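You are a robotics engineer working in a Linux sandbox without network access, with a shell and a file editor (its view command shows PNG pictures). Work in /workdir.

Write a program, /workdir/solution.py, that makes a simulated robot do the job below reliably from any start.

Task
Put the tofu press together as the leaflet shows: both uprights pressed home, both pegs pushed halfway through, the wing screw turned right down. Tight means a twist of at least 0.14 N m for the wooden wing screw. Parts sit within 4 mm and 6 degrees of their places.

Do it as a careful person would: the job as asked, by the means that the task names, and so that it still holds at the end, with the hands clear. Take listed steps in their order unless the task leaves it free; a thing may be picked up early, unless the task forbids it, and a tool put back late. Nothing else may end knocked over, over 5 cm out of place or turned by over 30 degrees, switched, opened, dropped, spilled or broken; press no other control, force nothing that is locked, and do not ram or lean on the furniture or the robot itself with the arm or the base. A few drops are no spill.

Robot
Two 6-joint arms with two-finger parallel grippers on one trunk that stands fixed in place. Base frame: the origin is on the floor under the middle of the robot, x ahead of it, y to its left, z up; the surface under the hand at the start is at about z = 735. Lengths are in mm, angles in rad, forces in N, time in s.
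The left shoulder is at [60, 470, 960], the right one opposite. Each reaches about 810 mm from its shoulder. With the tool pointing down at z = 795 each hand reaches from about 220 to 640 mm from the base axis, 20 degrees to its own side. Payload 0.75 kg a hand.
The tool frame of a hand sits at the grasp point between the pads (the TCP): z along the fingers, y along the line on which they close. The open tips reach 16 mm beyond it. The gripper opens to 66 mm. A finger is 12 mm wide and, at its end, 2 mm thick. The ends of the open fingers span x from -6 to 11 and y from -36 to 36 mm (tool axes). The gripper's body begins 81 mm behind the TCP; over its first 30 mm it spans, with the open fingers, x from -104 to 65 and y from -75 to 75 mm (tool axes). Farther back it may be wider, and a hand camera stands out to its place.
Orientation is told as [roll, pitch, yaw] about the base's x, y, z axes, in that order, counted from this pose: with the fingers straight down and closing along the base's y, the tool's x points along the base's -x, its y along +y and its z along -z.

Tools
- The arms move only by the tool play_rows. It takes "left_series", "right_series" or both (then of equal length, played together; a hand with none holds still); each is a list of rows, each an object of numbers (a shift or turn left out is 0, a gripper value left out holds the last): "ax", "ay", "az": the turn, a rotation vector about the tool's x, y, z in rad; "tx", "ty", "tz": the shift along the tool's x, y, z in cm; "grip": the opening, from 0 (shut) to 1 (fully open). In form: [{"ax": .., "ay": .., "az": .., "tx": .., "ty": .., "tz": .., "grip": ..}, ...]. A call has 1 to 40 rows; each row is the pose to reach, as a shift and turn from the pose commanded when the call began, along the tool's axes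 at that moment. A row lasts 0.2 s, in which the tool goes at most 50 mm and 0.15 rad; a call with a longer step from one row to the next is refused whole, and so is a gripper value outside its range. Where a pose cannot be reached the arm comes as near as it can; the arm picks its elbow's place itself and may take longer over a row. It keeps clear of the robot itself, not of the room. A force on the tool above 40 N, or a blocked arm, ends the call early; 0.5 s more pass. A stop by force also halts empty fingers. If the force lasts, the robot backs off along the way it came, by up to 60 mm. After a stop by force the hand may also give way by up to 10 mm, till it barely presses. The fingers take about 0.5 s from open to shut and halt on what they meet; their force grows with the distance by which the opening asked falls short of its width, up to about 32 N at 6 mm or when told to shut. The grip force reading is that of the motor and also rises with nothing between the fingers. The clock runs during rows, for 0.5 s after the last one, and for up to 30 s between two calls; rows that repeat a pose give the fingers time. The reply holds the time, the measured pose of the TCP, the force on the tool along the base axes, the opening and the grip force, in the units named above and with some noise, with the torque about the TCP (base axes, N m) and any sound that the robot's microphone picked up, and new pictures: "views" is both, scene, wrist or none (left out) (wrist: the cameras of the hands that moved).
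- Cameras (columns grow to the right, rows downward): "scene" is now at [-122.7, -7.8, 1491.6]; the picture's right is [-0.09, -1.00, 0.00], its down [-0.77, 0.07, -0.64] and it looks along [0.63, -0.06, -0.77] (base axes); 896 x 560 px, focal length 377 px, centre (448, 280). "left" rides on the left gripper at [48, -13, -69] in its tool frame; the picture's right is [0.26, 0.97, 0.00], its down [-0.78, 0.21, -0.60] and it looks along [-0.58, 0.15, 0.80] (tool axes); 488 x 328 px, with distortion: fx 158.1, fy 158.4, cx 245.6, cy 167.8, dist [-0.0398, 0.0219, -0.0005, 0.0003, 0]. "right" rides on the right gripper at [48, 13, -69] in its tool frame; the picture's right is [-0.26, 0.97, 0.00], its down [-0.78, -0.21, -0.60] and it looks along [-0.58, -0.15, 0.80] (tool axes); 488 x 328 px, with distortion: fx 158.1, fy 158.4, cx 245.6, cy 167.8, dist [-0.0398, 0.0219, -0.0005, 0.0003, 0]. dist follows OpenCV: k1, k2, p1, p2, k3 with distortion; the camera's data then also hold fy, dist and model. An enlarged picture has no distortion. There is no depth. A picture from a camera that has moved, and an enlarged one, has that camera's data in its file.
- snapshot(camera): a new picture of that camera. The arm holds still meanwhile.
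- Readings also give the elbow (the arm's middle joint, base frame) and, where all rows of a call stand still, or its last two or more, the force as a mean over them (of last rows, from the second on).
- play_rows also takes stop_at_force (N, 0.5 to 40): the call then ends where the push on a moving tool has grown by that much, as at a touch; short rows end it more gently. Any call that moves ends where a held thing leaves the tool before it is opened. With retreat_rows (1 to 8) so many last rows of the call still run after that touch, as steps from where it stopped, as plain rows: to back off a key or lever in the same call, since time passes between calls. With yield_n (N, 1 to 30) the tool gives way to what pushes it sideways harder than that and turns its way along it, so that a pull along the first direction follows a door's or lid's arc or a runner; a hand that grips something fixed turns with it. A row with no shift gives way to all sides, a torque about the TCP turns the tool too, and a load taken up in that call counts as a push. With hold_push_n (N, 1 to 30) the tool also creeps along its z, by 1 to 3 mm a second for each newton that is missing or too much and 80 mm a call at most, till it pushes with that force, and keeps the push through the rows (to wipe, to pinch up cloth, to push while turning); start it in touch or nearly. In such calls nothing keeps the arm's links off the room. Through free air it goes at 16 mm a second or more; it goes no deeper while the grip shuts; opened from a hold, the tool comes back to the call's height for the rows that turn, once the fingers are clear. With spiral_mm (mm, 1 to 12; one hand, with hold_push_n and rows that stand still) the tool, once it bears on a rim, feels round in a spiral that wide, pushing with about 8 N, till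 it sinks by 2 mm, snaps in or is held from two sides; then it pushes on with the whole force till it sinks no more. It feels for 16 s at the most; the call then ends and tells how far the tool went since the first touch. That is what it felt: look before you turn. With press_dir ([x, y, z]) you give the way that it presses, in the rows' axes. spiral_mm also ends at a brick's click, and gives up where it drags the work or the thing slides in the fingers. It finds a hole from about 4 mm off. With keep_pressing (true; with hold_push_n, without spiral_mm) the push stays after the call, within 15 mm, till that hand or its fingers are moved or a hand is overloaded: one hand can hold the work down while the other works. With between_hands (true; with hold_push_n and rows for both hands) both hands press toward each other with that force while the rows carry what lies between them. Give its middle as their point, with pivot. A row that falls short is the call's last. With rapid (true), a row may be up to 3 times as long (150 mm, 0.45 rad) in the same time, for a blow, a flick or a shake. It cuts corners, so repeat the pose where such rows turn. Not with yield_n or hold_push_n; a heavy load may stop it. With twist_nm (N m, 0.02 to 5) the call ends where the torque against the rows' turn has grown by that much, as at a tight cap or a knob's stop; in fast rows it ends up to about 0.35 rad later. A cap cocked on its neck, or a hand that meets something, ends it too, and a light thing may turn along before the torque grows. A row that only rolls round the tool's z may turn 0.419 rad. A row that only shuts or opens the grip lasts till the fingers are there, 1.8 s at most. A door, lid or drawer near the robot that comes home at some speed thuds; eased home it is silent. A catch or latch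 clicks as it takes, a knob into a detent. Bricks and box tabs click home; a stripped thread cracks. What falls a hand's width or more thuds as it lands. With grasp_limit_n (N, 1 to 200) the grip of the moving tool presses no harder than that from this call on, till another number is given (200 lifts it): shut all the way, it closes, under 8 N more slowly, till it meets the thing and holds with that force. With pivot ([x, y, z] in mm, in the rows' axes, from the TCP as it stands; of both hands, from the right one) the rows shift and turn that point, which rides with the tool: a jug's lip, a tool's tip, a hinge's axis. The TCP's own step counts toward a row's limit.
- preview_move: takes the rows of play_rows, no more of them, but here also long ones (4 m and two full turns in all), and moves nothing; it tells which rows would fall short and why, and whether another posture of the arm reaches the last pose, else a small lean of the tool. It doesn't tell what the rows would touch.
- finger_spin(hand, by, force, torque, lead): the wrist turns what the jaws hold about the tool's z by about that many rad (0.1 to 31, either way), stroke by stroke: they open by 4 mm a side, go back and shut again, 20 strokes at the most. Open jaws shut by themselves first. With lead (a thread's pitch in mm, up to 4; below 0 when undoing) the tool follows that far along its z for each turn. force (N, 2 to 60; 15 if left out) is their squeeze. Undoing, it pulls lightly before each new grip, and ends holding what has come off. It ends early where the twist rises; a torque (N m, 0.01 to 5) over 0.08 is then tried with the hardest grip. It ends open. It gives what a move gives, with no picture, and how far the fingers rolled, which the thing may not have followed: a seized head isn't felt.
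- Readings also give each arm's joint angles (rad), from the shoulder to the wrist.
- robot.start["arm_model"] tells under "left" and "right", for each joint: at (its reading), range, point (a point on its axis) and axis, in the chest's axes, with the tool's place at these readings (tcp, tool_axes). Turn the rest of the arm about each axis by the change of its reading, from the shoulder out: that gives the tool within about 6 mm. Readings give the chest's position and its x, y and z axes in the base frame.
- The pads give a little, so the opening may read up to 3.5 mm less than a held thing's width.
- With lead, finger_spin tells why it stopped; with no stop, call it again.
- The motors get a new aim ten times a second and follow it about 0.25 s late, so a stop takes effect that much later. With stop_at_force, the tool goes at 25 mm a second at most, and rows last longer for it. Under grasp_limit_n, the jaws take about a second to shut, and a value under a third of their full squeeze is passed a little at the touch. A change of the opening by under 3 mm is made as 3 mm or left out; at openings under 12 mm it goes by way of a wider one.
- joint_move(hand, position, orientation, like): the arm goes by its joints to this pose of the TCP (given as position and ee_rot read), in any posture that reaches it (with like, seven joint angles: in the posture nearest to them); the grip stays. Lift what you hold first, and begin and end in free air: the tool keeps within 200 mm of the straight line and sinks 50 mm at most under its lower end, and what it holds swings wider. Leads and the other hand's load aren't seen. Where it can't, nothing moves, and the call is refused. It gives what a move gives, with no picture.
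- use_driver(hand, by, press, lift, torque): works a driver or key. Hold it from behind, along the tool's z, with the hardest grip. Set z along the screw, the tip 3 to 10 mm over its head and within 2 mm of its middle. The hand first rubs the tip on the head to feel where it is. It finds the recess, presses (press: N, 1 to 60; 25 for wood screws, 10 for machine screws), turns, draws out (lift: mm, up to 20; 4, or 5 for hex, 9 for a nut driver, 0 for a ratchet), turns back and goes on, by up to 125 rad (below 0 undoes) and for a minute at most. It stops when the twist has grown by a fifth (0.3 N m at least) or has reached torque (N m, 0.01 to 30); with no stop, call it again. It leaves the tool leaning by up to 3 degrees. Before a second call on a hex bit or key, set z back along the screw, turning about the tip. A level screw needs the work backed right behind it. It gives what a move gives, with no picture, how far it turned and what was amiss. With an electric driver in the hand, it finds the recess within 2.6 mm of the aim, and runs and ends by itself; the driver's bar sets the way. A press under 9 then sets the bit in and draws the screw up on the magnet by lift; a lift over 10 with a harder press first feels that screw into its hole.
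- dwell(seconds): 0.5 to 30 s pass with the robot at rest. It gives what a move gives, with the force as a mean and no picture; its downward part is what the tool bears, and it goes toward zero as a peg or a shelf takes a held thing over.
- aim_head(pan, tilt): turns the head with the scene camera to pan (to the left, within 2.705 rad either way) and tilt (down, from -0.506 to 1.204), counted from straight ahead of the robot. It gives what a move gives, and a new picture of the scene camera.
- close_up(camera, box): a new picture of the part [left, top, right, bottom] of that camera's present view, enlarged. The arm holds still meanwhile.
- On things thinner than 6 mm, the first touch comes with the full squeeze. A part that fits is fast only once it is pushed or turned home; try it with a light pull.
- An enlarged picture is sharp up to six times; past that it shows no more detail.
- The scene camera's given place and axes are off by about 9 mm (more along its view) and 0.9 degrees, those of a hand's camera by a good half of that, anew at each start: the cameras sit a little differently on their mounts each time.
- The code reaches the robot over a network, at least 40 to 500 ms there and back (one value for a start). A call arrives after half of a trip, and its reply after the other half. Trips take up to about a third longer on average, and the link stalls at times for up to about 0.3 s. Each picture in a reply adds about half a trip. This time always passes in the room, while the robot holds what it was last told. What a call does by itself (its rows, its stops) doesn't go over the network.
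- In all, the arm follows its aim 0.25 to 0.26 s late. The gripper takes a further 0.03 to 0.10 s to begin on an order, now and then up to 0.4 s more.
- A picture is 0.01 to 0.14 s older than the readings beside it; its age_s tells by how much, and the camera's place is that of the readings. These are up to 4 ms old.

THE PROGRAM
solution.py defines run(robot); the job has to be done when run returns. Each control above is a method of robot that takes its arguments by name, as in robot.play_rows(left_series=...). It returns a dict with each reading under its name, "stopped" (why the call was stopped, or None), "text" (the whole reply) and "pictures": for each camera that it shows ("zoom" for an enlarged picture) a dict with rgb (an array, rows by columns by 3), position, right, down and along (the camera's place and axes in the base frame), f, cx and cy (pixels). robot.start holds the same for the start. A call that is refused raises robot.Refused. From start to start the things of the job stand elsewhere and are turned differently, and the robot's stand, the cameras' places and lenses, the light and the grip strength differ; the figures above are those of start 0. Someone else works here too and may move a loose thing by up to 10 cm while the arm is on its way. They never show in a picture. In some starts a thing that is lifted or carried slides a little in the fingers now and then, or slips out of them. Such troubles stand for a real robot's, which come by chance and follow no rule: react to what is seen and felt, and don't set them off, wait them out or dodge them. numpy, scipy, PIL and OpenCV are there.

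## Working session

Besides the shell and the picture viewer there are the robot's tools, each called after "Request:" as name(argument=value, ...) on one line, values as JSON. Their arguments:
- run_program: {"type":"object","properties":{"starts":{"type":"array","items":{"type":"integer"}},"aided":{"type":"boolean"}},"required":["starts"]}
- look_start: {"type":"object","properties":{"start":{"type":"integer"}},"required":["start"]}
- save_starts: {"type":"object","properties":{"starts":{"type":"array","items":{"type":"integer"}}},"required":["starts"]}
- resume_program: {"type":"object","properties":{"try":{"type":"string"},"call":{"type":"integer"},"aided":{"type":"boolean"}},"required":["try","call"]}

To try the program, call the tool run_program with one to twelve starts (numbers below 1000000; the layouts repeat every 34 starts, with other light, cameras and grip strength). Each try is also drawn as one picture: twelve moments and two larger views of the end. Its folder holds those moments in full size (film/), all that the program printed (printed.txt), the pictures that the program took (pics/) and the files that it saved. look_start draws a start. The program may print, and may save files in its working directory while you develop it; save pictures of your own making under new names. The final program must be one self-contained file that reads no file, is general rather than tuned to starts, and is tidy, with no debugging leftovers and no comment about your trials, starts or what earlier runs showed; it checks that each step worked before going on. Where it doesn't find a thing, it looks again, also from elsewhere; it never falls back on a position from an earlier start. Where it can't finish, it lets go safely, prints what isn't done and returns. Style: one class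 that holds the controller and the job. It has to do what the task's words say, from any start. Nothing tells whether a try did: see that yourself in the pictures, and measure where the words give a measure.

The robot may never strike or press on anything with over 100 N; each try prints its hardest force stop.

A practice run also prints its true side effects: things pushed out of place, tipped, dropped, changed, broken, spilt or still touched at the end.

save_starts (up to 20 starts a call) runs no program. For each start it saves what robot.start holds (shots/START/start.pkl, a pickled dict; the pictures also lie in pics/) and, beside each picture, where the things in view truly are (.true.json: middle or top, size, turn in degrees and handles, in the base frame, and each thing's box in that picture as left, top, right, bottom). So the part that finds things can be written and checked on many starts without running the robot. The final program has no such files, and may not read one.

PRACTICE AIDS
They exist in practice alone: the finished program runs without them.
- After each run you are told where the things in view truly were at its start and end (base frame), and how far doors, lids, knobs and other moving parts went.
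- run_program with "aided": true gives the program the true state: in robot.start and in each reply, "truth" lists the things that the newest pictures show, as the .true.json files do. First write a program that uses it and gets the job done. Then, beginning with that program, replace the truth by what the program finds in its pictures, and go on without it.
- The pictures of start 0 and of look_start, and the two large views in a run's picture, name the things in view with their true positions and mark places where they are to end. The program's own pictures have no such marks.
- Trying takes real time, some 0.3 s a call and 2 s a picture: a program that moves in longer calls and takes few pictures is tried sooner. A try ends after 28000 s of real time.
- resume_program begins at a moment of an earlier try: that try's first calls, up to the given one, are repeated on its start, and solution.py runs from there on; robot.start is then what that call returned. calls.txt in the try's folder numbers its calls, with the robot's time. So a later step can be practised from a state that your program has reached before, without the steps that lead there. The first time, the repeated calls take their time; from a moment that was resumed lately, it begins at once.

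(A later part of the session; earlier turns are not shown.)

```bash
cd /workdir && cat src/h_arm.py src/i_see.py
```

```text
class Trouble(Exception):
    """A step did not work out; the job may try it again."""


class TofuPress:
    """Finds the parts, plans how to hold and pass them, and builds the press step by step."""

    def __init__(self, robot):
        self.robot = robot
        self.kinds = kinds_of_part()
        self.arms = [self.new_arm(side, robot.start) for side in ("left", "right")]
        self.trunk = frame(pose(), shape=trunk_shape([arm.shoulder for arm in self.arms]))
        self.guard = frame(pose(), shape=guard_shape())
        self.lenses = {name: Record(f=p["f"], centre=np.array([p["cx"], p["cy"]]),
                                    size=np.array(np.shape(p["rgb"])[1::-1]))
                       for name, p in robot.start["pictures"].items()}
        self.head = self.base = self.board = self.table = None
        self.parts, self.steps, self.sounds, self.failures = [], [], [], []
        self.tight = False
        self.take(robot.start)

    # ------------------------------------------------------------ where the arms truly are
    # An arm's error is 6 joint offsets, a shift of its shoulder and a 6-fold local remainder.

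    LOCAL_DOUBT = np.diag(np.r_[[0.9] * 3, [0.25 * DEG] * 3] ** 2)

    def new_arm(self, side, start):
        arm = arm_geometry(start["arm_model"][side], start["chest position"])
        arm.side, arm.held, arm.opening = side, None, FULL_OPENING
        arm.q = arm.aim = np.delete(start[side + "_joint angles"], 2)
        arm.bias = np.zeros((2, 6))
        arm.error = np.zeros(15)
        arm.doubt = np.diag(np.r_[np.array([1.2, 1.2, 1.2, 2.2, 2.2, 2.2]) * DEG, 9, 9, 4, np.zeros(6)] ** 2)
        arm.doubt[9:, 9:] = self.LOCAL_DOUBT
        arm.tool = frame(pose(), shape=hand_shape(FULL_OPENING))
        arm.eye = frame(inverse(read_pose(start, side)) @ camera_pose(start["pictures"][side]), arm.tool, name=side)
        arm.links = [frame(pose(), shape=link_shape(48, length(arm.upper))),
                     frame(pose(), shape=link_shape(40, arm.fore))]
        return arm

    def other(self, arm):
        return self.arms[arm is self.arms[0]]

    def take(self, reply):
        """Brings both arms up to date with the readings of a reply."""
        for arm in self.arms:
            counted = np.delete(reply[arm.side + "_joint angles"], 2)
            weights = np.r_[[1 / 0.1] * 3, [1 / 0.0005] * 3]
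            miss = gap(forward(arm, counted)[0], read_pose(reply, arm.side))
            rows = np.vstack([jacobian(arm, counted) * weights[:, None], np.eye(6) / 0.003])
            q = counted + np.linalg.lstsq(rows, np.r_[miss * weights, np.zeros(6)], rcond=None)[0]
            fading = np.r_[np.ones(9), np.ones(6) * np.exp(-length(q - arm.q) / 0.5)]
            arm.error, arm.doubt = arm.error * fading, arm.doubt * np.outer(fading, fading)
            arm.doubt[9:, 9:] += (1 - fading[-1] ** 2) * self.LOCAL_DOUBT
            arm.q, arm.opening = q, float(reply[arm.side + "_finger_gap"])
            arm.force = np.array(reply[arm.side + "_wrist_force"], float)
            arm.torque = np.array(reply[arm.side + "_wrist_torque"], float)
            self.pose_arm(arm)
        self.sounds += [line for line in reply["text"].splitlines() if line.startswith("heard")]
        return reply

    def pose_arm(self, arm):
        arm.tool.local = self.true_pose(arm, arm.q)
        arm.tool.shape = hand_shape(round(max(arm.opening, 0.0)))
        _, spins, points = forward(arm, arm.q + arm.error[:6])
        for link, a, b in zip(arm.links, (1, 2), (2, 3)):
            along = unit(points[b] - points[a])
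            link.local = pose(points[a] + arm.error[6:9], np.c_[np.cross(spins[1], along), spins[1], along])

    def true_pose(self, arm, q):
        return nudge(shifted(forward(arm, q + arm.error[:6])[0], arm.error[6:9]), arm.error[9:])

    def posture(self, arm, tool, near=None):
        """The readings at which the tool truly has this pose."""
        q = backward(arm, shifted(nudge(tool, -arm.error[9:]), -arm.error[6:9]))[0] - arm.error[:6]
        return q if near is None else near + (q - near + np.pi) % (2 * np.pi) - np.pi

    def error_rows(self, arm):
        return np.c_[jacobian(arm, arm.q + arm.error[:6]), np.eye(6)[:, :3], np.eye(6)]

    def tool_doubt(self, arm):
        rows = self.error_rows(arm)
        return rows @ arm.doubt @ rows.T

    def correct(self, arm, covariance):
        """Takes the tool's pose as a fit has left it into the arm's error."""
        seen, before = arm.tool.local, self.tool_doubt(arm)
        gain = arm.doubt @ self.error_rows(arm).T @ np.linalg.inv(before)
        for _ in range(3):
            arm.error = arm.error + gain @ gap(self.true_pose(arm, arm.q), seen)
        arm.doubt = arm.doubt - gain @ (before - covariance) @ gain.T
        arm.doubt = (arm.doubt + arm.doubt.T) / 2
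        arm.doubt[9:, 9:] += 0.05 * self.LOCAL_DOUBT
        self.pose_arm(arm)

    # ------------------------------------------------------------ moving

    STIFFNESS = np.array([80, 280, 280, 57, 100, 16]) * 1000.0

    def lag(self, arm, q, sense):
        """How far the joints come to rest from their aim: they sag, and friction holds them back."""
        points = forward(arm, q)[2]
        far = length((points[3] - points[1])[:2]) / 550
        sag = np.array([0, 23 * far, 7, 0, 4, 0]) / 1000
        friction = np.array([1.2, 6 + 9 * far, 7, 3, 2, 3]) / 1000
        return sag - sense * friction + (arm.bias[0] * (1 - sense) + arm.bias[1] * (1 + sense)) / 2

    def play(self, arm, aims, paces, **options):
        """Leads the motors through these aims, each at so many mm a row."""
        stations, here = [], arm.aim
        for aim, pace in zip(aims, np.broadcast_to(paces, len(aims))):
            aim = np.clip(aim, arm.limits[:, 0] + 0.02, arm.limits[:, 1] - 0.02)
            line = forward(arm, np.linspace(here, aim, 9))[0]
            steps = np.array([gap(a, b) for a, b in zip(line, line[1:])])
            longest = 8 * max(np.linalg.norm(steps[:, :3], axis=1).max(),
                              330 * np.linalg.norm(steps[:, 3:], axis=1).max())
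            stations += list(np.linspace(here, aim, int(longest / pace) + 2)[1:])
            here = aim
        opening = options.pop("opening", None)
        for first in range(0, len(stations), 39):
            batch = stations[first:first + 39]
            changes = inverse(forward(arm, arm.aim)[0]) @ forward(arm, np.array(batch))[0]
            rows = [dict(zip(("tx", "ty", "tz", "ax", "ay", "az"),
                             np.r_[c[:3, 3] / 10, turn_of(c[:3, :3])].tolist())) for c in changes]
            if opening is not None:
                rows.append({**rows[-1], "grip": float(opening / FULL_OPENING)})
            reply = self.take(self.robot.play_rows(**{arm.side + "_series": rows}, **options))
            cause = reply["stopped"] or next((reply[key] for key in reply if "out of reach" in key), None)
            arm.aim = self.idle_aim(arm) if cause else batch[-1]
            if cause:
                raise Trouble(f"the {arm.side} arm was stopped: {cause}")
            if arm.held and arm.opening < max(arm.held.width - 6, 2.5):
                raise Trouble(f"the {arm.held.name} has slipped")

    def idle_aim(self, arm):
        """The aim at which the arm stays where it is and presses on nothing."""
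        return arm.q - self.lag(arm, arm.q, np.zeros(6))

    def follow(self, arm, postures, pace=25.0, free=True, **options):
        """Takes the joints through these postures, making up for sag and friction. In free air it
        learns from what is left over, and ends with the aims where the joints do not creep."""
        aims, paces, here, last = [], [], arm.q, None
        for q, speed in zip(postures, np.broadcast_to(pace, len(postures))):
            sense = np.clip((q - here) / 0.002, -1, 1)
            if last is None or np.abs(sense - last)[:3].max() > 0.9:
                aims.append(here - self.lag(arm, here, sense))
                paces.append(45)
            aims.append(q - self.lag(arm, q, sense))
            paces.append(speed)
            here, last = q, sense
        ending = [aims[-1]] + [aims[-1], here - self.lag(arm, here, last * [1, 0.4, 0.4, 1, 1, 1])] * free
        self.play(arm, aims + ending, paces + [45] * len(ending), **options)
        if free:
            left = np.clip(arm.q - here, -0.012, 0.012) * [0.5, 0.7, 0.6, 0.3, 0.4, 0.3]
            arm.bias += left * np.clip(np.abs(last) * [0.7 - 0.3 * last, 0.7 + 0.3 * last], 0, 1)
            arm.bias = np.clip(arm.bias, -0.03, 0.03)

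    def slide(self, arm, target, pace=8.0, free=True):
        """Moves the tool along a straight line to a pose."""
        step = gap(arm.tool.local, target)
        count = int(max(length(step[:3]) / 12, length(step[3:]) / 0.08)) + 1
        postures = [arm.q]
        for k in range(count):
            postures.append(self.posture(arm, nudge(arm.tool.local, step * (k + 1) / count), postures[-1]))
        self.follow(arm, postures[1:], pace, free)

    def misplaced(self, arm, target, points):
        """How far points that ride with the tool are from where the target pose has them."""
        return carry(target, points) - carry(arm.tool.local, points)

    def settle(self, arm, target, tolerance=1.0, points=(PAD,), loose=None, tries=6, pace=8.0):
        """Moves to a pose and corrects till the points are there. It is less strict along loose, and
        with each further try."""
        for k in range(tries):
            self.slide(arm, target, pace)
            miss = self.misplaced(arm, target, points)
            if loose is not None:
                miss = miss - 0.85 * np.outer(miss @ loose, loose)
            if np.linalg.norm(miss, axis=1).max() < tolerance * (1 + 0.2 * k):
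                return True
        return False

    def bear(self, arm, tool, point, force):
        """Aims the motors so that the tool, stopped at this pose, exerts a force at a point."""
        q = self.posture(arm, tool, arm.q)
        rows = jacobian(arm, q)
        yielding = rows.T @ np.r_[force, np.cross(point - tool[:3, 3], force)] / self.STIFFNESS
        sense = np.linalg.solve(rows, np.r_[force, 0, 0, 0])
        sense = np.clip(4 * sense / np.abs(sense).max(), -1, 1)
        self.play(arm, [q - self.lag(arm, q, sense) + yielding] * 4, 4.0)

    def grip(self, arm, opening):
        row = {"grip": float(np.clip(opening / FULL_OPENING, 0, 1))}
        self.take(self.robot.play_rows(**{arm.side + "_series": [row] * 2}))

    def obstacles(self, arm=None, without=()):
        """The solids that an arm must keep clear of."""
        nodes = [self.trunk, self.guard, self.table, self.board, self.base] + self.parts
        if arm is not None:
            nodes += [self.other(arm).tool] + self.other(arm).links
            without = (*without, arm.held)
        return solids_of([n for n in nodes if not among(n, without)])

    def room_along(self, arm, postures, solids):
        tools = forward(arm, postures + arm.error[:6])[0]
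        tools[:, :3, 3] += arm.error[6:9]
        room = hand_room(tools, arm.opening, solids, 40.0)
        if arm.held:
            skin = carry(arm.held.local, arm.held.shape.skin)
            room = np.minimum(room, clearance(carry_all(tools, skin), 0, solids, 40.0).min(1))
        return room, tools[:, :3, 3]

    def best_way(self, arm, ending, margin):
        """The lowest way to these last postures that keeps hand and load a margin clear of everything."""
        solids, best = self.obstacles(arm), None
        lift = np.array([0, -1.0, 0, 0, 0, 0])
        ways = [(0, 0)] + [(a, b) for a in (0.06, 0.14, 0.24, 0.38, 0.55) for b in (0.06, 0.14, 0.24, 0.38, 0.55)]
        for up, down in sorted(ways, key=sum):
            corners = [arm.q] + [arm.q + up * lift, ending[0] + down * lift] * bool(up) + ending
            line = np.vstack([np.linspace(a, b, int(length(b - a) / 0.03) + 2) for a, b in zip(corners, corners[1:])])
            room, places = self.room_along(arm, line, solids)
            gone = np.r_[0, np.cumsum(np.linalg.norm(np.diff(places, axis=0), axis=1))]
            wanted = np.minimum(room[0] + 0.12 * gone, room[-1] + 0.12 * (gone[-1] - gone)).clip(None, margin + 2) - 2
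            lack = (wanted - room).max()
            if best is None or lack < best.lack - 1:
                best = Record(lack=lack, corners=corners[1:], room=(room - np.minimum(wanted, 2)).min())
            if lack <= 0:
                break
        return best

    def travel(self, arm, goal, margin=28.0):
        """Goes to a posture from above or, where that way is narrow, along the fingers."""
        way = self.best_way(arm, [goal], margin)
        before = backed(self.true_pose(arm, goal), 45)
        if way.lack > 5 and np.isfinite(self.strain(arm, [self.true_pose(arm, goal), before])):
            other = self.best_way(arm, [self.posture(arm, before, goal), goal], margin)
            way = other if other.lack < way.lack - 3 else way
        if way.room < -3:
            raise Trouble(f"the {arm.side} arm has no free way")
        shares = [0.7, 1.0, 0.7, 0.7] if len(way.corners) > 2 else [0.9, 0.7]
        self.follow(arm, way.corners, np.array(shares[:len(way.corners)]) * (34 if arm.held else 44))

    def withdraw(self, arm):
        """Draws a hand out of whatever it is near, by the way with the most room."""
        solids = self.obstacles(arm)
        ways = [-arm.tool.local[:3, 2], Z, unit(Z - arm.tool.local[:3, 2]), -X]
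        lines = [np.array([self.posture(arm, shifted(arm.tool.local, d * way), arm.q) for d in (0, 8, 16, 28, 45)])
                 for way in ways]
        rooms = [self.room_along(arm, line, solids)[0] for line in lines]
        if rooms[0][0] < 20:
            merits = [np.minimum(room, 3).sum() + 0.02 * room[-1] for room in rooms]
            self.follow(arm, lines[int(np.argmax(merits))][1:], 8.0)

    def rest_pose(self, arm):
        return pose(arm.shoulder + [240, 130 * np.sign(arm.shoulder[1]), 90], TOOL_DOWN)

    def sync(self, arm, tool):
        """Goes to a pose by the joints, after which the motors' aim is known exactly."""
        aim = backward(arm, tool)[0]
        self.take(self.robot.joint_move(
            hand=arm.side, position=tool[:3, 3].tolist(), like=np.insert(aim, 2, 0).tolist(),
            orientation=Rotation.from_matrix(tool[:3, :3] @ TOOL_DOWN).as_euler("xyz").tolist()))
        arm.aim = aim

    def park(self, arm):
        rest = self.rest_pose(arm)
        if length(arm.q - backward(arm, rest)[0]) > 0.15:
            self.travel(arm, backward(arm, rest)[0])
            self.sync(arm, rest)

    # ------------------------------------------------------------ seeing

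    def blockers(self):
        return [self.trunk, self.board, self.base] + self.parts + [n for a in self.arms for n in [a.tool] + a.links]

    def built(self):
        """The base and the parts that are on it."""
        return [self.base] + [part for part in self.parts if part.parent is self.base]
< truncated lines 281-430 >
...    part.local = nudge(part.local, np.r_[0, 0, 0, np.cross(up, Z)])
        ray = self.sight(view, part)
        places = np.array([shifted(part.local, ray * s) for s in np.arange(-90, 70, 0.6)])
        points = carry_all(places, np.vstack([part.shape.skin, part.shape.edges[::5, :3]]))
        local = carry(inverse(self.board.local), points)
        on_board = (local[..., 0] > -220) & (local[..., 0] < 120) & (np.abs(local[..., 1]) < 450)
        floor = np.where(on_board, BOARD_TOP, np.where(local[..., 0] > -255, TABLE_TOP, -1e3))
        above = np.logical_and.accumulate((local[..., 2] - floor).min(1) > -0.7)
        others = solids_of([n for n in [self.board, self.base] + self.parts if n is not part])
        room = clearance(points[above], 0, others, 1.0).min(1)
        free = np.nonzero(np.logical_and.accumulate(room > -0.7) if perched else room > -3.5)[0]
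        if len(free):
            part.local = places[free[-1]]

    def judge(self, part, view, wood, known, reaches=(5, 3, 1.5, 1), perched=False):
        """Fits a guess at a loose part to a picture and notes how well it matches."""
        blockers = self.blockers() + [part]
        for spans in (reaches, reaches[-2:]):
            self.lay_down(part, view, perched)
            tilt = 0.7 if abs(part.local[2, 2]) > 0.999 else 5
            belief = spread(np.array([6, 6, 1.5]), np.array([tilt, tilt, 10]))
            result = fit([view], [part], blockers, [(part, part.local.copy(), belief)], spans)
        sunk = -clearance(self.outline(part), 0, solids_of([self.board, self.base] + self.parts), 1.0).min()
        part.merit = result.share(part) * overlap(view, part, wood, known) - 0.05 * np.clip(sunk - 2, 0, 3)
        poor, ray = max(0.85 - part.merit, 0), np.r_[self.sight(view, part), 0, 0, 0]
        part.doubt = result.covariance + np.linalg.inv(spread(0.7 + 6 * poor, 1.2 + 15 * poor)) + 9 * np.outer(ray, ray)
        return part

    def guesses(self, kind, view):
        """Places and turns at which a part of this kind may lie in a picture, with their merits."""
        wood, known = self.wood_in(view, kind)
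        spare = cv2.erode(((wood > 0.5) & ~known).astype(np.uint8), np.ones((3, 3), np.uint8))
        pixels = np.argwhere(spare[::3, ::3])[:, ::-1] * 3.0
        pixels = pixels[::1 + len(pixels) // 1500]
        parts, half_turn = [], max(20, int(0.32 * np.abs(kind.shape.skin).max()))
        for rest in kind.rests if len(pixels) else ():
            count = 2 * half_turn if abs(rest[2, 2]) < 0.99 else half_turn if len(kind.twins) == 2 else 1
            turns = turn(np.arange(count)[:, None] * np.pi / half_turn * Z) @ rest
            level = self.base.local[2, 3] - (kind.shape.skin @ rest[2]).min()
            places = ray_to_level(view, pixels, level)
            places = np.where(self.over_base(places)[:, None], places, ray_to_level(view, pixels, level + BOARD_TOP))
            scores = sweep(view, kind.shape, turns, places, wood, known)
            for _ in range(3):
                k, i = np.unravel_index(scores.argmax(), scores.shape)
                parts.append((scores[k, i], self.new_part(kind, pose(places[i], turns[k]))))
                alike = np.einsum("nij,ij->n", turns, turns[k]) > 2.75
                scores[np.outer(alike, np.linalg.norm(pixels - pixels[i], axis=1) < 14)] = -9
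        best = max([score for score, _ in parts], default=0)
        return [self.judge(part, view, wood, known, (7, 4, 2.5, 2)) for score, part in parts if score > 0.6 * best]

    def find(self, kind, views):
        """Finds a loose part of this kind among the wood in the pictures that is not yet explained."""
        guesses = sorted((part for view in views for part in self.guesses(kind, view)), key=lambda part: -part.merit)
        found = []
        while guesses and guesses[0].merit > 0.2 and len(found) < 3 and all(part.merit < 0.6 for part in found):
            sight = self.sight(views[0], guesses[0])
            alike = [part for part in guesses if length(self.sight(views[0], part) - sight) < 0.045]
            found.append(self.refine(alike[:8], self.picture(views[0].eye, self.outline(alike[0]), 25)))
            guesses = [part for part in guesses if not among(part, alike)]
        return max((part for part in found if part.merit > 0.35), key=lambda part: part.merit, default=None)

    def refine(self, guesses, view):
        """The best of these guesses at one part, and of poses like them, by an enlarged picture."""
        best, kind = guesses[0], guesses[0].kind
        rivals = [part.local for part in guesses] + [best.local @ pose(axes=turn(v)) for v in self.look_alikes(kind)]
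        levers = np.array([np.linalg.norm(np.cross(kind.shape.skin, axis), axis=1).max() for axis in (X, Y, Z)])
        wood, known = self.wood_in(view, kind)
        best.merit = 0
        for _ in range(4):
            tried = [self.judge(self.new_part(kind, place), view, wood, known) for place in rivals]
            merit, best = best.merit, max(tried + [best], key=lambda part: part.merit)
            raised = self.judge(self.new_part(kind, best.local), view, wood, known, perched=True)
            best = max(best, raised, key=lambda part: part.merit)
            if best.merit > 0.9 or best.merit < merit + 0.02:
                break
            rivals = [best.local @ pose(axes=turn(k * v)) for v in np.diag(8 / levers) for k in (-1, 1)]
            leaders = [best]
            for part in sorted(tried, key=lambda part: -part.merit) if best.merit < 0.75 else ():
                if all(part.local[2, :3] @ leader.local[2, :3] < 0.8 for leader in leaders):
                    leaders.append(part)
            for leader in leaders[:4]:
                probe = self.new_part(kind, leader.local)
                girth = np.ptp(self.outline(probe)[:, :2], axis=0).max()
                doubt = np.linalg.inv(spread(3, 250 / levers.max())) + sliding(1, 350 / girth)
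                search([view], [probe], self.blockers() + [probe], probe, doubt)
                rivals.append(probe.local)
        self.turned_over(best, view)
        return best

    def turned_over(self, part, view):
        """Tells by its grey disc whether the block is the other way up than believed, and amends that."""
        if part.kind is not self.kinds.block:
            return False
        eye = world(view.eye)[:3, 3]
        facing = -self.sight(view, part) @ world(part)[:3, 2]
        ring = turn(np.arange(16)[:, None] * np.pi / 8 * Z) @ X
        rings = [carry(world(part), radius * ring + 28 * np.sign(facing) * Z) for radius in (6, 16.5)]
        solids = solids_of([node for node in self.blockers() if node is not part])
        rings = [points[~hidden(points, eye, solids, 1.5)] for points in rings]
        if abs(facing) < 0.3 or min(len(points) for points in rings) < 8:
            return False
        middle, rim = (np.median(sample(view.image[..., 1], project(view, points)[0])) for points in rings)
        if (middle < rim - 0.2) == (facing > 0):
            return False
        part.local = part.local @ pose(axes=turn(np.pi * X))
        return True

    def look_alikes(self, kind):
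        """Turns under which a part has much the same outline."""
        if kind is self.kinds.upright:
            return [np.pi * X, np.pi / 2 * Z, np.pi * unit(X + Y)]
        if kind is self.kinds.screw:
            return [a * DEG * Z for a in (-60, -30, 30, 60, 90)]
        if kind is self.kinds.beam:
            return [np.pi / 2 * Y]
        return [np.pi * X] if kind is self.kinds.block else []

    def missing(self, kind):
        return sum(step.kind is kind for step in self.steps) - sum(part.kind is kind for part in self.parts)

    def find_parts(self, views):
        """Seeks whatever parts are not accounted for, the large ones first."""
        kinds = self.kinds
        for kind in (kinds.beam, kinds.long, kinds.short, kinds.plate, kinds.upright, kinds.block, kinds.screw, kinds.peg):
            for _ in range(self.missing(kind)):
                part = self.find(kind, views)
                if part:
                    self.parts.append(part)

    def find_fingers(self, arm, views):
        """Finds where the hand's camera truly sits from the outline of the open fingers."""
        given, best = arm.eye.local.copy(), None
        for start in np.array([(0, 0, 0), (5, 5, 5), (-5, 5, -5), (5, -5, -5), (-5, -5, 5)], float):
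            arm.eye.local = shifted(given, start)
            fingers = frame(pose(), arm.tool, hand_shape(FULL_OPENING))
            search(views, [fingers], [], arm.eye, np.linalg.inv(spread(5, 0.1)))
            result = fit(views, [fingers], [], [(arm.eye, given, spread(7, 0.25))], (3, 2, 1.5, 1, 1))
            if best is None or result.share(fingers) > best[0]:
                best = (result.share(fingers), arm.eye.local)
        arm.eye.local = best[1]

    def calibrate(self, arm):
        """Learns an arm's error by looking at the base from a few sides."""
        self.grip(arm, FULL_OPENING)
        tips = [(0, -45, 16), (0, 45, 16), (0, 0, -25)]
        views = [self.picture(arm.eye, carry(arm.tool.local, tips))]
        toward = unit((self.base.local[:3, 3] - arm.shoulder) * [1, 1, 0])
        facing, good = np.arctan2(toward[1], toward[0]), 0
        for back, high, lean, spin in ((170, 200, 0, 0), (130, 170, -0.3, 0.9), (130, 170, 0.3, -0.9)) * 2:
            axes = turn(facing * Z) @ turn(lean * X) @ turn(-0.25 * Y) @ turn(spin * Z) @ TOOL_DOWN
            target = self.within_reach(arm, pose(self.base.local[:3, 3] - back * toward + high * Z, axes))
            self.travel(arm, self.posture(arm, target))
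            if len(views) == 1:
                views.append(self.picture(arm.eye, carry(arm.tool.local, tips)))
                self.find_fingers(arm, views)
            seen = self.look([arm], [], self.in_kit([(x, y, 0) for x in (-120, 100) for y in (-200, 200)]), head=False)
            good += seen.share(self.base) > 0.55
            if good == 3:
                return
        raise Trouble(f"the {arm.side} hand's camera does not find the base")

    def look(self, arms, parts, points, head=True):
        """Fits the hands, what they hold, the base and the given parts to new pictures of these
        points. Where one of them matches poorly, it is sought more and more widely."""
        views = [self.picture(arm.eye, points) for arm in arms] + ([self.picture(self.head, points)] if head else [])
        held = [arm.held for arm in arms if arm.held]
        for part in held:
            part.doubt = part.doubt + np.linalg.inv(spread(0.4, 0.5)) * (part.parent is not self.base)
        parts = [part for part in parts if not among(part, held)] + held
        nodes = [arm.tool for arm in arms] + parts + [self.base]
        things = [self.base, self.board] + [p for p in self.parts if p.step or among(p, parts)]
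        starts = [node.local.copy() for node in nodes]
        doubts = [self.tool_doubt(arm) for arm in arms] + [node.doubt for node in nodes[len(arms):]]
        result, at_base = self.match(views, things, nodes, starts, doubts), head and self.over_base(points).any()
        for limit, shift, angle in ((0.78, 5, 9), (0.6, 15, 22)):
            poor = [part for part in parts if result.share(part) < limit and not (part.step and limit > 0.7)]
            lost = at_base and result.seen(*self.built()) > 20 and result.share(*self.built()) < limit - 0.13
            if not poor and not lost:
                break
            judged, poor = poor + self.built() * bool(lost), poor + [self.base] * bool(lost)
            found = [node.local for node in nodes]
            wider = [doubt + self.wandering(node, shift, angle) if among(node, poor) else doubt
                     for node, doubt in zip(nodes, doubts)]
            second = self.match(views, things, nodes, starts, wider)
            if second.share(*judged) > result.share(*judged) + 0.07:
                result = second
            else:
                for node, place in zip(nodes, found):
                    node.local = place
        result.views = views
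        if result.share(*things) < 0.35:
            for node, start in zip(nodes, starts):
                node.local = start
            return result
        blocks = [result.covariance[6 * k:6 * k + 6, 6 * k:6 * k + 6] for k in range(len(nodes))]
        for arm, block in zip(arms, blocks):
            self.correct(arm, block)
        for part, block in zip(parts, blocks[len(arms):]):
            part.doubt = block + np.linalg.inv(spread(0.15, 0.1))
        self.base.doubt = blocks[-1] + sliding(0.1)
        return result

    def wandering(self, node, shift, angle):
        """The covariance of the ways in which a thing may have moved unseen."""
        if node is self.base:
            return sliding(shift, angle / 2)
        if node.parent is None:
            return sliding(shift, angle / 2) + np.linalg.inv(spread(shift / 4, angle / 5))
        if node.parent is not self.base:
            return swinging(node, shift, angle)
        if node.kind is self.kinds.screw:
            return np.linalg.inv(spread(shift / 10, np.array([0.2, 0.2, 1]) * angle))
        if node.kind is self.kinds.peg:
            return np.linalg.inv(spread(np.array([shift, 0.6, 0.15]), np.array([0.3, 0.2, 2.0])))
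        if node.kind is self.kinds.long:
            foot = node.local[:3, 3] * [1, 1, 0]
            return pivoting(node, foot, np.array([0.1, 0.1, 0.2]) * shift, np.array([0.1, 0.5, 0.05]) * angle)
        return np.linalg.inv(spread(shift / 2, angle / 2))

    def match(self, views, things, nodes, starts, doubts):
        """Fits frames from these starting poses, with a search first for those much in doubt."""
        blockers = self.blockers()
        for node, start in zip(nodes, starts):
            node.local = start.copy()
        sizes = [np.sqrt(np.diag(d)[:3].max()) + 60 * np.sqrt(np.diag(d)[3:].max()) for d in doubts]
        for node, doubt, size in zip(nodes, doubts, sizes):
            if size > 3.5:
                search(views, things, blockers, node, doubt * 1.5, 4000 if size > 10 else 1500)
        beliefs = [(node, start, np.linalg.inv(doubt)) for node, start, doubt in zip(nodes, starts, doubts)]
        beliefs.append((self.head, self.head.home, spread(0.4, 0.02)))
        return fit(views, things, blockers, beliefs, (4, 2.5, 1.5, 1, 1) if max(sizes) > 2 else (2.5, 1.5, 1, 1))

    def best_match(self, views, node, starts, doubt):
        """Fits one thing, or the base with all that is on it, from each of these poses and leaves it at
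        the best; tells how well it matches."""
        things = self.built() if node is self.base else [node]
        tries = [(self.match(views, things, [node], [start], [doubt]).share(*things), node.local) for start in starts]
        share, node.local = max(tries, key=lambda attempt: attempt[0])
        node.doubt = doubt * min(1.0, 2.0 / doubt[0, 0])
        return share
```

```bash
cd /workdir && cat src/l_job.py
```

```text
    # ------------------------------------------------------------ taking and passing

    def reach(self, arm, tool, tolerance, tries):
        """Settles at a pose. It will do if the robot, to guard its body, halts the hand just short of it."""
        try:
            self.settle(arm, tool, tolerance, tries=tries, pace=10.0)
        except Trouble as trouble:
            miss = self.misplaced(arm, tool, [PAD])[0] @ tool[:3, :3]
            if "body" not in str(trouble) or length(miss / [6, 4, 8]) > 1:
                raise

    def close_on(self, arm, part, index, way=MANNERS[0], giver=None, again=False):
        """Brings the hand to a grasp by sight and shuts it; again tells that it has just let go there."""
        kind, arms = part.kind, [arm] + [giver] * bool(giver)
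        grasp, opening = kind.grasps[index] @ way.lean, opening_for(kind, way)[index]
        if abs(opening - arm.opening) > 3:
            self.grip(arm, opening)
        self.travel(arm, self.posture(arm, backed(world(part) @ grasp, 32 if again else 45)), 6.0 if again else 28.0)
        for back, leeway in ((0, 9),) if again else ((22, 14), (0, 5)):
            pad = carry(world(part) @ grasp, PAD)
            seen = self.look(arms, [part] * (not giver), self.outline(part, pad, 100))
            if seen.share(part) < 0.45 or length(carry(world(part) @ grasp, PAD) - pad) > leeway:
                raise Trouble(f"the {kind.name} is not where it was")
            self.reach(arm, backed(world(part) @ grasp, back), 2.0 if back else 1.0 + 0.3 * again, 2 if back else 4)
        lying = inverse(arm.tool.local) @ world(part)
        self.grip(arm, 0)
        if not -6 < arm.opening - kind.widths[index] < 3 + 30 * way.angle * bool(part.step):
            self.grip(arm, opening)
            raise Trouble(f"the fingers missed the {kind.name}")
        meant = pose(-PAD) @ inverse(kind.grasps[index])
        off = gap(np.eye(4), pose(-PAD) @ lying @ inverse(meant)) * [1, 0, 1, 0, 1, 0]
        part.width, part.widest, arm.held = kind.widths[index], opening_for(kind, manner(way.angle))[index], part
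        if part.step and kind is self.kinds.screw:
            return
        part.local, part.parent = pose(PAD) @ nudge(np.eye(4), off) @ meant, arm.tool
        part.doubt = pivoting(part, PAD, (1.2, 0.7, 1.2), (1.5 + 0.4 * way.angle / DEG, 2.5, 1.5))

    def let_go(self, arm, back=45.0):
        """Opens the fingers as far as there is room, and draws them back."""
        part, arm.held = arm.held, None
        if part.parent is arm.tool:
            attach(part, self.base if part.step else None)
            part.doubt = np.linalg.inv(spread(1.5, 1.5))
        way = np.array([backed(arm.tool.local, d) for d in (0, 12, 25)])
        openings = np.minimum(arm.opening + 1 + np.array([RELEASE, 10, 14, 20]), part.widest)
        solids = self.obstacles(arm, [part])
        rooms = np.array([hand_room(way, opening, solids, 3.0).min() for opening in openings])
        self.play(arm, [self.idle_aim(arm)] * 3, 20, opening=openings[np.argmax(rooms + 0.02 * openings)])
        line = [self.posture(arm, backed(way[0], d), arm.q) for d in (6, 12, 22, back)]
        self.follow(arm, line, (4.0, 4.0, 8.0, 12.0))

    def on_base(self, part):
        return self.over_base(world(part)[:3, 3])

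    def holds_firmly(self, arm):
        """Whether the fingers meet the held part with their pads, and not only with their very tips."""
        pads = np.mgrid[-1:9:3, 0:1, -8:17:2].reshape(3, -1).T.astype(float)
        ends = carry(arm.tool.local, pads + np.multiply.outer((-1, 1), arm.opening / 2 * Y)[:, None])
        gaps = clearance(ends, 0, solids_of([arm.held])).mean(0)
        return gaps.min() < 2.0 and pads[gaps < gaps.min() + 0.8, 2].min() < (11 if arm.held.width > 9 else 13)

    def pick(self, part, plan, step):
        arm, lift = plan.arm, max(32.0, (step.entry + 10) * self.on_base(part))
        self.failures.append(world(part) @ part.kind.grasps[plan.index] @ plan.way.lean)
        self.close_on(arm, part, plan.index, plan.way)
        self.slide(arm, shifted(arm.tool.local, lift * Z))
        if self.look([arm], [], self.outline(part)).share(part) < 0.58 or not self.holds_firmly(arm):
            raise Trouble(f"the {part.name} does not sit in the fingers as it should")
        self.failures.pop()

    def pass_on(self, giver, step):
        """Passes the held part to the other hand or, failing that, lays it down. Tells who holds it."""
        part, taker = giver.held, self.other(giver)
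        meeting = self.plan_meeting(giver, part, step)
        if meeting is None:
            self.lay_aside(giver, step)
            return None
        self.travel(giver, self.posture(giver, meeting.place @ inverse(part.local)))
        self.close_on(taker, part, meeting.index, giver=giver)
        self.let_go(giver)
        self.park(giver)
        return taker

    def take_up(self, step):
        """Picks up the handiest part for this step, though first one that lies on the base."""
        options = [(self.plan_pick(part, step), part) for part in self.parts
                   if part.kind is step.kind and not part.step]
        options = [(plan.cost - 50 * self.on_base(part), plan, part) for plan, part in options]
        cost, plan, part = min(options, key=lambda option: option[0], default=(np.inf, None, None))
        if not np.isfinite(cost):
            for _, _, part in options:
                self.forget(part)
            raise Trouble(f"no {step.kind.name} is in sight that could be taken")
        self.park(self.other(plan.arm))
        self.pick(part, plan, step)
        return plan.arm if plan.direct else self.pass_on(plan.arm, step)

    def fetch(self, step):
        """Gets a part for this step into a hand that can set it in."""
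        arm = next((arm for arm in self.arms if arm.held), None)
        for _ in range(6):
            if arm is None:
                arm = self.take_up(step)
            elif np.isfinite(self.plan_put(arm, step).cost):
                return arm
            else:
                arm = self.pass_on(arm, step)
        raise Trouble(f"no hand gets a good hold of the {step.kind.name}")

    def lay_aside(self, arm, step):
        """Lays the held part on the board and lets go of it."""
        tool = self.plan_rest(arm, step)
        self.travel(arm, self.posture(arm, shifted(tool, 40 * Z)))
        self.slide(arm, tool, 5.0, free=False)
        self.let_go(arm)
        self.park(arm)

    # ------------------------------------------------------------ setting in

    def plan_put(self, arm, step):
        part = arm.held
        costs = self.put_costs(arm, part, step, inverse(part.local)[None], np.array([part.width]), 1.5)[0]
        twin, last = np.unravel_index(costs.argmin(), costs.shape)
        return Record(cost=costs.min(), twin=part.kind.twins[twin], last=step.lasts[last])

    def way_in(self, step):
        return self.base.local[:3, :3] @ step.way

    def misfit(self, part, step):
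        """How far a part is short of home in the middle and where it lags most, how far to the side
        of its way, and by what angle askew."""
        here, way, goal = world(part), self.way_in(step), self.goal(step)
        off = min((gap(here, goal @ twin) for twin in part.kind.twins), key=lambda s: length(s[3:]))
        if len(part.kind.twins) > 2:
            off[3:] -= here[:3, 2] * (here[:3, 2] @ off[3:])
        lags = np.cross(off[3:], self.leading(part, step) @ here[:3, :3].T) @ way
        return Record(out=off[:3] @ way, lag=off[:3] @ way + lags.max(), askew=length(off[3:]),
                      aside=length(off[:3] - way * (off[:3] @ way)))

    def leading(self, part, step):
        """The points of a part that go in first."""
        ahead = part.shape.skin @ (step.home[:3, :3].T @ step.way)
        return part.shape.skin[ahead > ahead.max() - 2]

    def tool_for(self, part, step, out, aside=np.zeros(3)):
        """The tool pose at which a held part is so many mm short of home."""
        return shifted(self.goal(step, out), aside) @ inverse(step.home) @ part.home @ inverse(part.local)

    def look_at(self, arms, part, step):
        """Looks at a part together with its place and its mates."""
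        points = np.vstack([self.outline(part), carry(self.goal(step), part.shape.skin)])
        seen = self.look(arms, [part] + [mate.part for mate, _ in step.mates], points)
        if seen.share(part) < 0.4:
            raise Trouble(f"the {part.name} is not where it should be")
        if seen.seen(*self.built()) > 20 and seen.share(*self.built()) < 0.5:
            raise Trouble("the base is not where it was")
        if self.turned_over(part, seen.views[-1]):
            raise Trouble("the block is upside down")
        return seen

    def line_up(self, arm, part, step, out, aside=np.zeros(3), tries=7):
        """Holds a part over its place, with its leading end well aligned; tells how far aside that is."""
        points, tool = carry(part.local, self.leading(part, step)), self.tool_for(part, step, out, aside)
        self.settle(arm, tool, step.play, points, self.way_in(step), tries, 6.0)
        return np.linalg.norm(np.cross(self.misplaced(arm, tool, points), self.way_in(step)), axis=1).max()

    def feed(self, arm, part, step, last, aside):
        """Leads a part on by short, light steps till it is there or goes no farther."""
        stalls, out, beyond = 0, self.misfit(part, step).out, 0.4 if step.kind is self.kinds.peg else 2.5
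        while out > last + 0.6 and stalls < (4 if out > last + 1.8 else 1):
            ahead = max([gate for gate in step.gates if gate - 3 < out] + [last])
            stride = np.clip(out - ahead - 2, 3.5, 11.0) + 0.8 * stalls
            self.slide(arm, self.tool_for(part, step, max(out - stride, last - beyond), aside), 4.0, free=False)
            before, out = out, self.misfit(part, step).out
            stalls = stalls + 1 if before - out < 0.6 else stalls * (before - out < 1.8)
        part.doubt = part.doubt + swinging(part, 0.8, 1.2)
        self.base.doubt = self.base.doubt + sliding(0.8)
        for mate, _ in step.mates:
            mate.part.doubt = mate.part.doubt + np.linalg.inv(spread(0.3, 0.5))

    def put(self, arm, step):
        """Sets the held part in, as far as it goes without force, and looks after each gate. Where it
        has caught, it is lifted a little and tried again slightly to one side."""
        part, plan = arm.held, self.plan_put(arm, step)
        part.home = step.home @ plan.twin
        self.travel(arm, self.posture(arm, self.tool_for(part, step, step.entry + 22, step.clear)))
        part.doubt = part.doubt + swinging(part, 1.0, 1.5)
        for out, aside, tries in ((7, step.clear, 2), (3, np.zeros(3), 7)):
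            expected = self.tool_for(part, step, step.entry + out)
            self.look_at([arm], part, step)
            change = gap(expected, self.tool_for(part, step, step.entry + out))
            if length(change[:3]) + 60 * length(change[3:]) > 16:
                raise Trouble(f"the {part.name} or its place has shifted")
            miss = self.line_up(arm, part, step, step.entry + out, aside, tries)
        if miss > 4:
            raise Trouble(f"the {part.name} cannot be lined up with its place")
        way, misses, stood, step.begun = self.way_in(step), 0, self.base.local[:3, 3].copy(), True
        stages = [gate - 7 for gate in step.gates if gate - 7 > plan.last + 4] + [plan.last]
        while stages:
            self.feed(arm, part, step, stages[0], aside)
            self.look_at([arm], part, step)
            lag = self.misfit(part, step).lag
            gate = min([gate for gate in step.gates if gate > lag - 8], default=step.entry)
            if lag < stages[0] + 3.2 or lag < step.gates[-1] - 8:
                stages.pop(0)
                continue
            misses += 1
            if misses > 8 or length(self.base.local[:3, 3] - stood) > 8:
                raise Trouble(f"the {part.name} does not go in")
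            aside = 0.55 * np.sqrt(misses - 1) * turn(2.4 * misses * way) @ np.cross(way, Y)
            self.slide(arm, shifted(arm.tool.local, -(gate + 4 - self.misfit(part, step).out) * way), 5.0)
            self.line_up(arm, part, step, gate + 3, aside)
        part.step, step.part = step, part

    def follow_fall(self, arm, step):
        """Finds a part that was let go of above its place: it may have dropped home, or have stuck."""
        part, out = step.part, self.misfit(step.part, step).out
        points = np.vstack([self.outline(part), carry(self.goal(step), part.shape.skin)])
        views = [self.picture(eye, points) for eye in (arm.eye, self.head)]
        starts = [inverse(self.base.local) @ self.goal(step, share * out) @ inverse(step.home) @ part.home
                  for share in (0, 0.5, 1)]
        self.best_match(views, part, starts, np.linalg.inv(spread(np.array([1.0, 1.0, 2.0]), 2.0)))

    def press(self, arm, step, point, most):
        """Pushes down on an upright, harder and harder till it snaps home or the fingers slide."""
        start = arm.tool.local.copy()
        for force in range(8, most + 1, 3):
            if self.snapped() or start[2, 3] - arm.tool.local[2, 3] > 6:
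                break
            self.bear(arm, shifted(start, -1.0 * Z), point, -force * Z)
        self.base.doubt = self.base.doubt + sliding(1.0)

    def snapped(self):
        return any("snap" in line for line in self.sounds)

    def tamp(self, step):
        """Presses on a part's top with the shut fingertips, toward the end that stands higher."""
        part, lag = step.part, max(self.misfit(step.part, step).lag, 0)
        heights = part.shape.skin @ step.home[2, :3]
        top = part.shape.skin[heights > heights.max() - 0.5]
        middle = (top.min(0) + top.max(0)) / 2
        spot = middle + 0.5 * (top[np.argmax(top @ world(part)[2, :3])] - middle) * (np.ptp(top, axis=0) > 60)
        arm, tool_at = self.plan_touch(part, carry(world(part), spot) + np.outer((25, 0, -lag), Z))
        self.park(self.other(arm))
        self.grip(arm, 0)
        self.travel(arm, self.posture(arm, tool_at(carry(world(part), spot) + 25 * Z)))
        self.look_at([arm], part, step)
        point = carry(world(part), spot)
        self.settle(arm, tool_at(point + 4 * Z), 1.0, tries=3)
        for depth in np.arange(1, lag + 6, 3):
            self.slide(arm, tool_at(point - depth * Z), 3.0, free=False)
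            if length(arm.tool.local[:3, 3] - tool_at(point - depth * Z)[:3, 3]) > 4:
                break
        if step.kind is self.kinds.upright:
            self.press(arm, step, point, 32)
        self.slide(arm, tool_at(point + 30 * Z))
        part.doubt = part.doubt + np.linalg.inv(spread(np.array([0.5, 0.5, 1 + lag / 2]), 2.0))
        return arm

    def bed_in(self, step):
        """Takes a peg to lie in its hole, and finds in a picture how far in it is."""
        part, outs = step.part, (self.misfit(step.part, step).out, 26, 13, 0, -13)
        starts, doubt = [inverse(self.base.local) @ self.goal(step, out) for out in outs], self.wandering(part, 5, 1)
        part.local, part.doubt = starts[0], doubt
        seen = self.look([], [part], np.vstack([carry(self.goal(step, out), part.shape.skin) for out in outs]))
        if seen.share(part) < 0.85:
            self.best_match(seen.views, part, [part.local] + starts, doubt)

    def push_through(self, step):
        """Takes a peg anew by a free end and leads it on till it stands out equally on both sides."""
        part, kind = step.part, step.kind
        at = world(part) @ kind.grasps
        there = pose(self.misfit(part, step).out * self.way_in(step)) @ at
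        tools = np.stack([at, backed(at, 18), backed(at, 40), there, backed(there, 30)], 1)
        solids = self.obstacles(without=[part])
        costs = np.array([self.run_costs(arm, tools, kind.openings[:, None], solids) for arm in self.arms])
        if not np.isfinite(costs.min()):
            self.forget(part)
            raise Trouble(f"the {step.name} is out of reach")
        side, index = np.unravel_index(costs.argmin(), costs.shape)
        arm = self.arms[side]
        self.park(self.other(arm))
        self.close_on(arm, part, index)
        self.base.doubt = self.base.doubt + sliding(0.1 * abs(self.misfit(part, step).out))
        self.settle(arm, self.goal(step) @ inverse(part.local), 1.0, tries=3, pace=4.0)
        self.let_go(arm)
        return arm

    # ------------------------------------------------------------ the wing screw

    PITCH = 5.0

    def wound(self, step, angle):
        """The screw's pose once it has been turned in by a further angle."""
        out = self.misfit(step.part, step).out - self.PITCH * angle / (2 * np.pi)
        return pose(self.goal(step, out)[:3, 3], turn((heading(world(step.part)) - angle) * Z))

    def rethread(self, step, angle, doubt):
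        """Takes the screw to have turned by an angle, give or take so many degrees."""
        part = step.part
        part.local, part.parent = inverse(self.base.local) @ self.wound(step, angle), self.base
        rise = np.hypot(np.sqrt(part.doubt[2, 2]), 0.3 * abs(angle))
        part.doubt = np.linalg.inv(spread(np.array([0.3, 0.3, rise]), np.array([0.3, 0.3, doubt])))

    def skewed(self, grasps, angle):
        """Grasps of the screw with the hand set an angle ahead of its wing."""
        return pose(axes=turn(-angle * Z)) @ grasps

    def plan_stroke(self, step, arm, wings, ahead):
        """Which of these grasps turns the screw farthest with ease, and how far."""
        kind, angles = step.kind, np.linspace(0, np.pi, 37)
        tools = np.array([self.wound(step, angle) for angle in angles]) @ self.skewed(kind.grasps[wings, None], ahead)
        runs = np.stack([tools[:, 1:], tools[:, :-1], backed(tools[:, 1:], 30), backed(tools[:, :-1], 40)], 2)
        openings = kind.openings[wings, None, None] + 30 * ahead
        costs = self.run_costs(arm, runs, openings, self.obstacles(without=[step.part]))
        distances = np.abs(backward(arm, tools[:, :1])[0] - arm.q).max(-1)
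        merits = 4 * angles[1:] - np.maximum.accumulate(costs, 1) - 0.6 * distances
        skew_cost, least = (30, 18 * DEG) if self.misfit(step.part, step).out < 1.6 else (6, 30 * DEG)
        merits -= skew_cost * ahead + 30 * np.maximum(least - angles[1:], 0)
        index, k = np.unravel_index(merits.argmax(), merits.shape)
        return Record(arm=arm, index=wings[index], ahead=ahead, angle=angles[k + 1], merit=merits.max())

    def take_wing(self, step):
        """Takes the screw by its wing where a long stroke can follow. Fingers that shut on the wing's
        flat sides may be set a little ahead of it: they bring it round as they close."""
        part, kind = step.part, step.kind
        pads = carry_all(kind.grasps, PAD[None])[:, 0]
        wings = np.nonzero((pads[:, 2] > 20) & (np.abs(pads[:, 1]) < 1) & (kind.grasps[:, 2, 2] < -0.1))[0]
        flats = wings[kind.widths[wings] < 20]
        choices = [(wings, 0.0)] + [(flats, angle * DEG) for angle in (8, 16, 24)]
        plans = [self.plan_stroke(step, arm, *choice) for arm in self.arms for choice in choices]
        near = {arm.side: length(arm.tool.local[:3, 3] - world(part)[:3, 3]) < 120 for arm in self.arms}
        plan = max(plans, key=lambda plan: plan.merit + 3 * near[plan.arm.side])
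        if not np.isfinite(plan.merit):
            raise Trouble("the wing screw is out of reach")
        self.park(self.other(plan.arm))
        grasp = kind.grasps[plan.index]
        way = manner(plan.ahead)
        way.lean = inverse(grasp) @ self.skewed(grasp, plan.ahead)
        self.close_on(plan.arm, part, plan.index, way, again=near[plan.arm.side])
        self.rethread(step, plan.ahead, 2 + 0.5 * plan.ahead / DEG)
        return plan

    def stroke(self, arm, step, angle):
        """Turns the screw with the hand that holds its wing; tells whether the twist ended that."""
        start, postures = arm.tool.local.copy(), [arm.q]
        grasp = inverse(self.wound(step, 0)) @ start
        for share in np.linspace(0, angle, int(angle / 0.11) + 2)[1:]:
            postures.append(self.posture(arm, self.wound(step, share) @ grasp, postures[-1]))
        try:
            self.follow(arm, postures[1:], 44.0, free=False, twist_nm=0.35)
        except Trouble as trouble:
            if "torque" not in str(trouble):
                raise
            return True
        finally:
            self.rethread(step, -gap(start, arm.tool.local)[5], 4)
            self.base.doubt = self.base.doubt + sliding(1.0, 1.5)
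        return False

    def turn_wing(self, arm, step, room):
        """Turns the screw by an angle, in small steps near its seat, and tells whether it has come tight.
        It has once the torque reads well above the joints' friction, or holds the fingers apart, or turns
        the whole press: each of these takes more than 0.14 N m."""
        facing, halted, twist, friction = heading(self.base.local), False, 0.3, 0.5
        while arm.opening < step.part.width + 2.5:
            if halted or room < 2 * DEG:
                return False
            free = (self.misfit(step.part, step).out - 1.0) / self.PITCH * 2 * np.pi
            angle = min(max(free, np.clip(13 * (0.8 - twist), 2.5, 8) * DEG), room)
            halted, room, twist = self.stroke(arm, step, angle), room - angle, arm.torque[2]
            if halted or free - angle < 1.0:
                if twist > max(friction + 0.3, 0.6):
                    break
                self.look([arm], [], np.vstack([self.outline(step.part), self.outline(self.base)]))
                if facing - heading(self.base.local) > 1.5 * DEG:
                    break
            friction = min(friction, twist)
        return self.misfit(step.part, step).out < 2.5

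    def wind_down(self, step):
        """Turns the screw in, stroke by stroke, till it is tight."""
        for _ in range(70):
            if self.tight:
                return
            self.rethread(step, 0, 5)
            plan = self.take_wing(step)
            self.tight = self.turn_wing(plan.arm, step, plan.angle)
            self.let_go(plan.arm, 32.0)
            if self.tight:
                self.rethread(step, 0, 8)
                self.look_at([plan.arm], step.part, step)
                self.tight = self.misfit(step.part, step).out < 2.5
        raise Trouble("the wing screw does not come tight")
```

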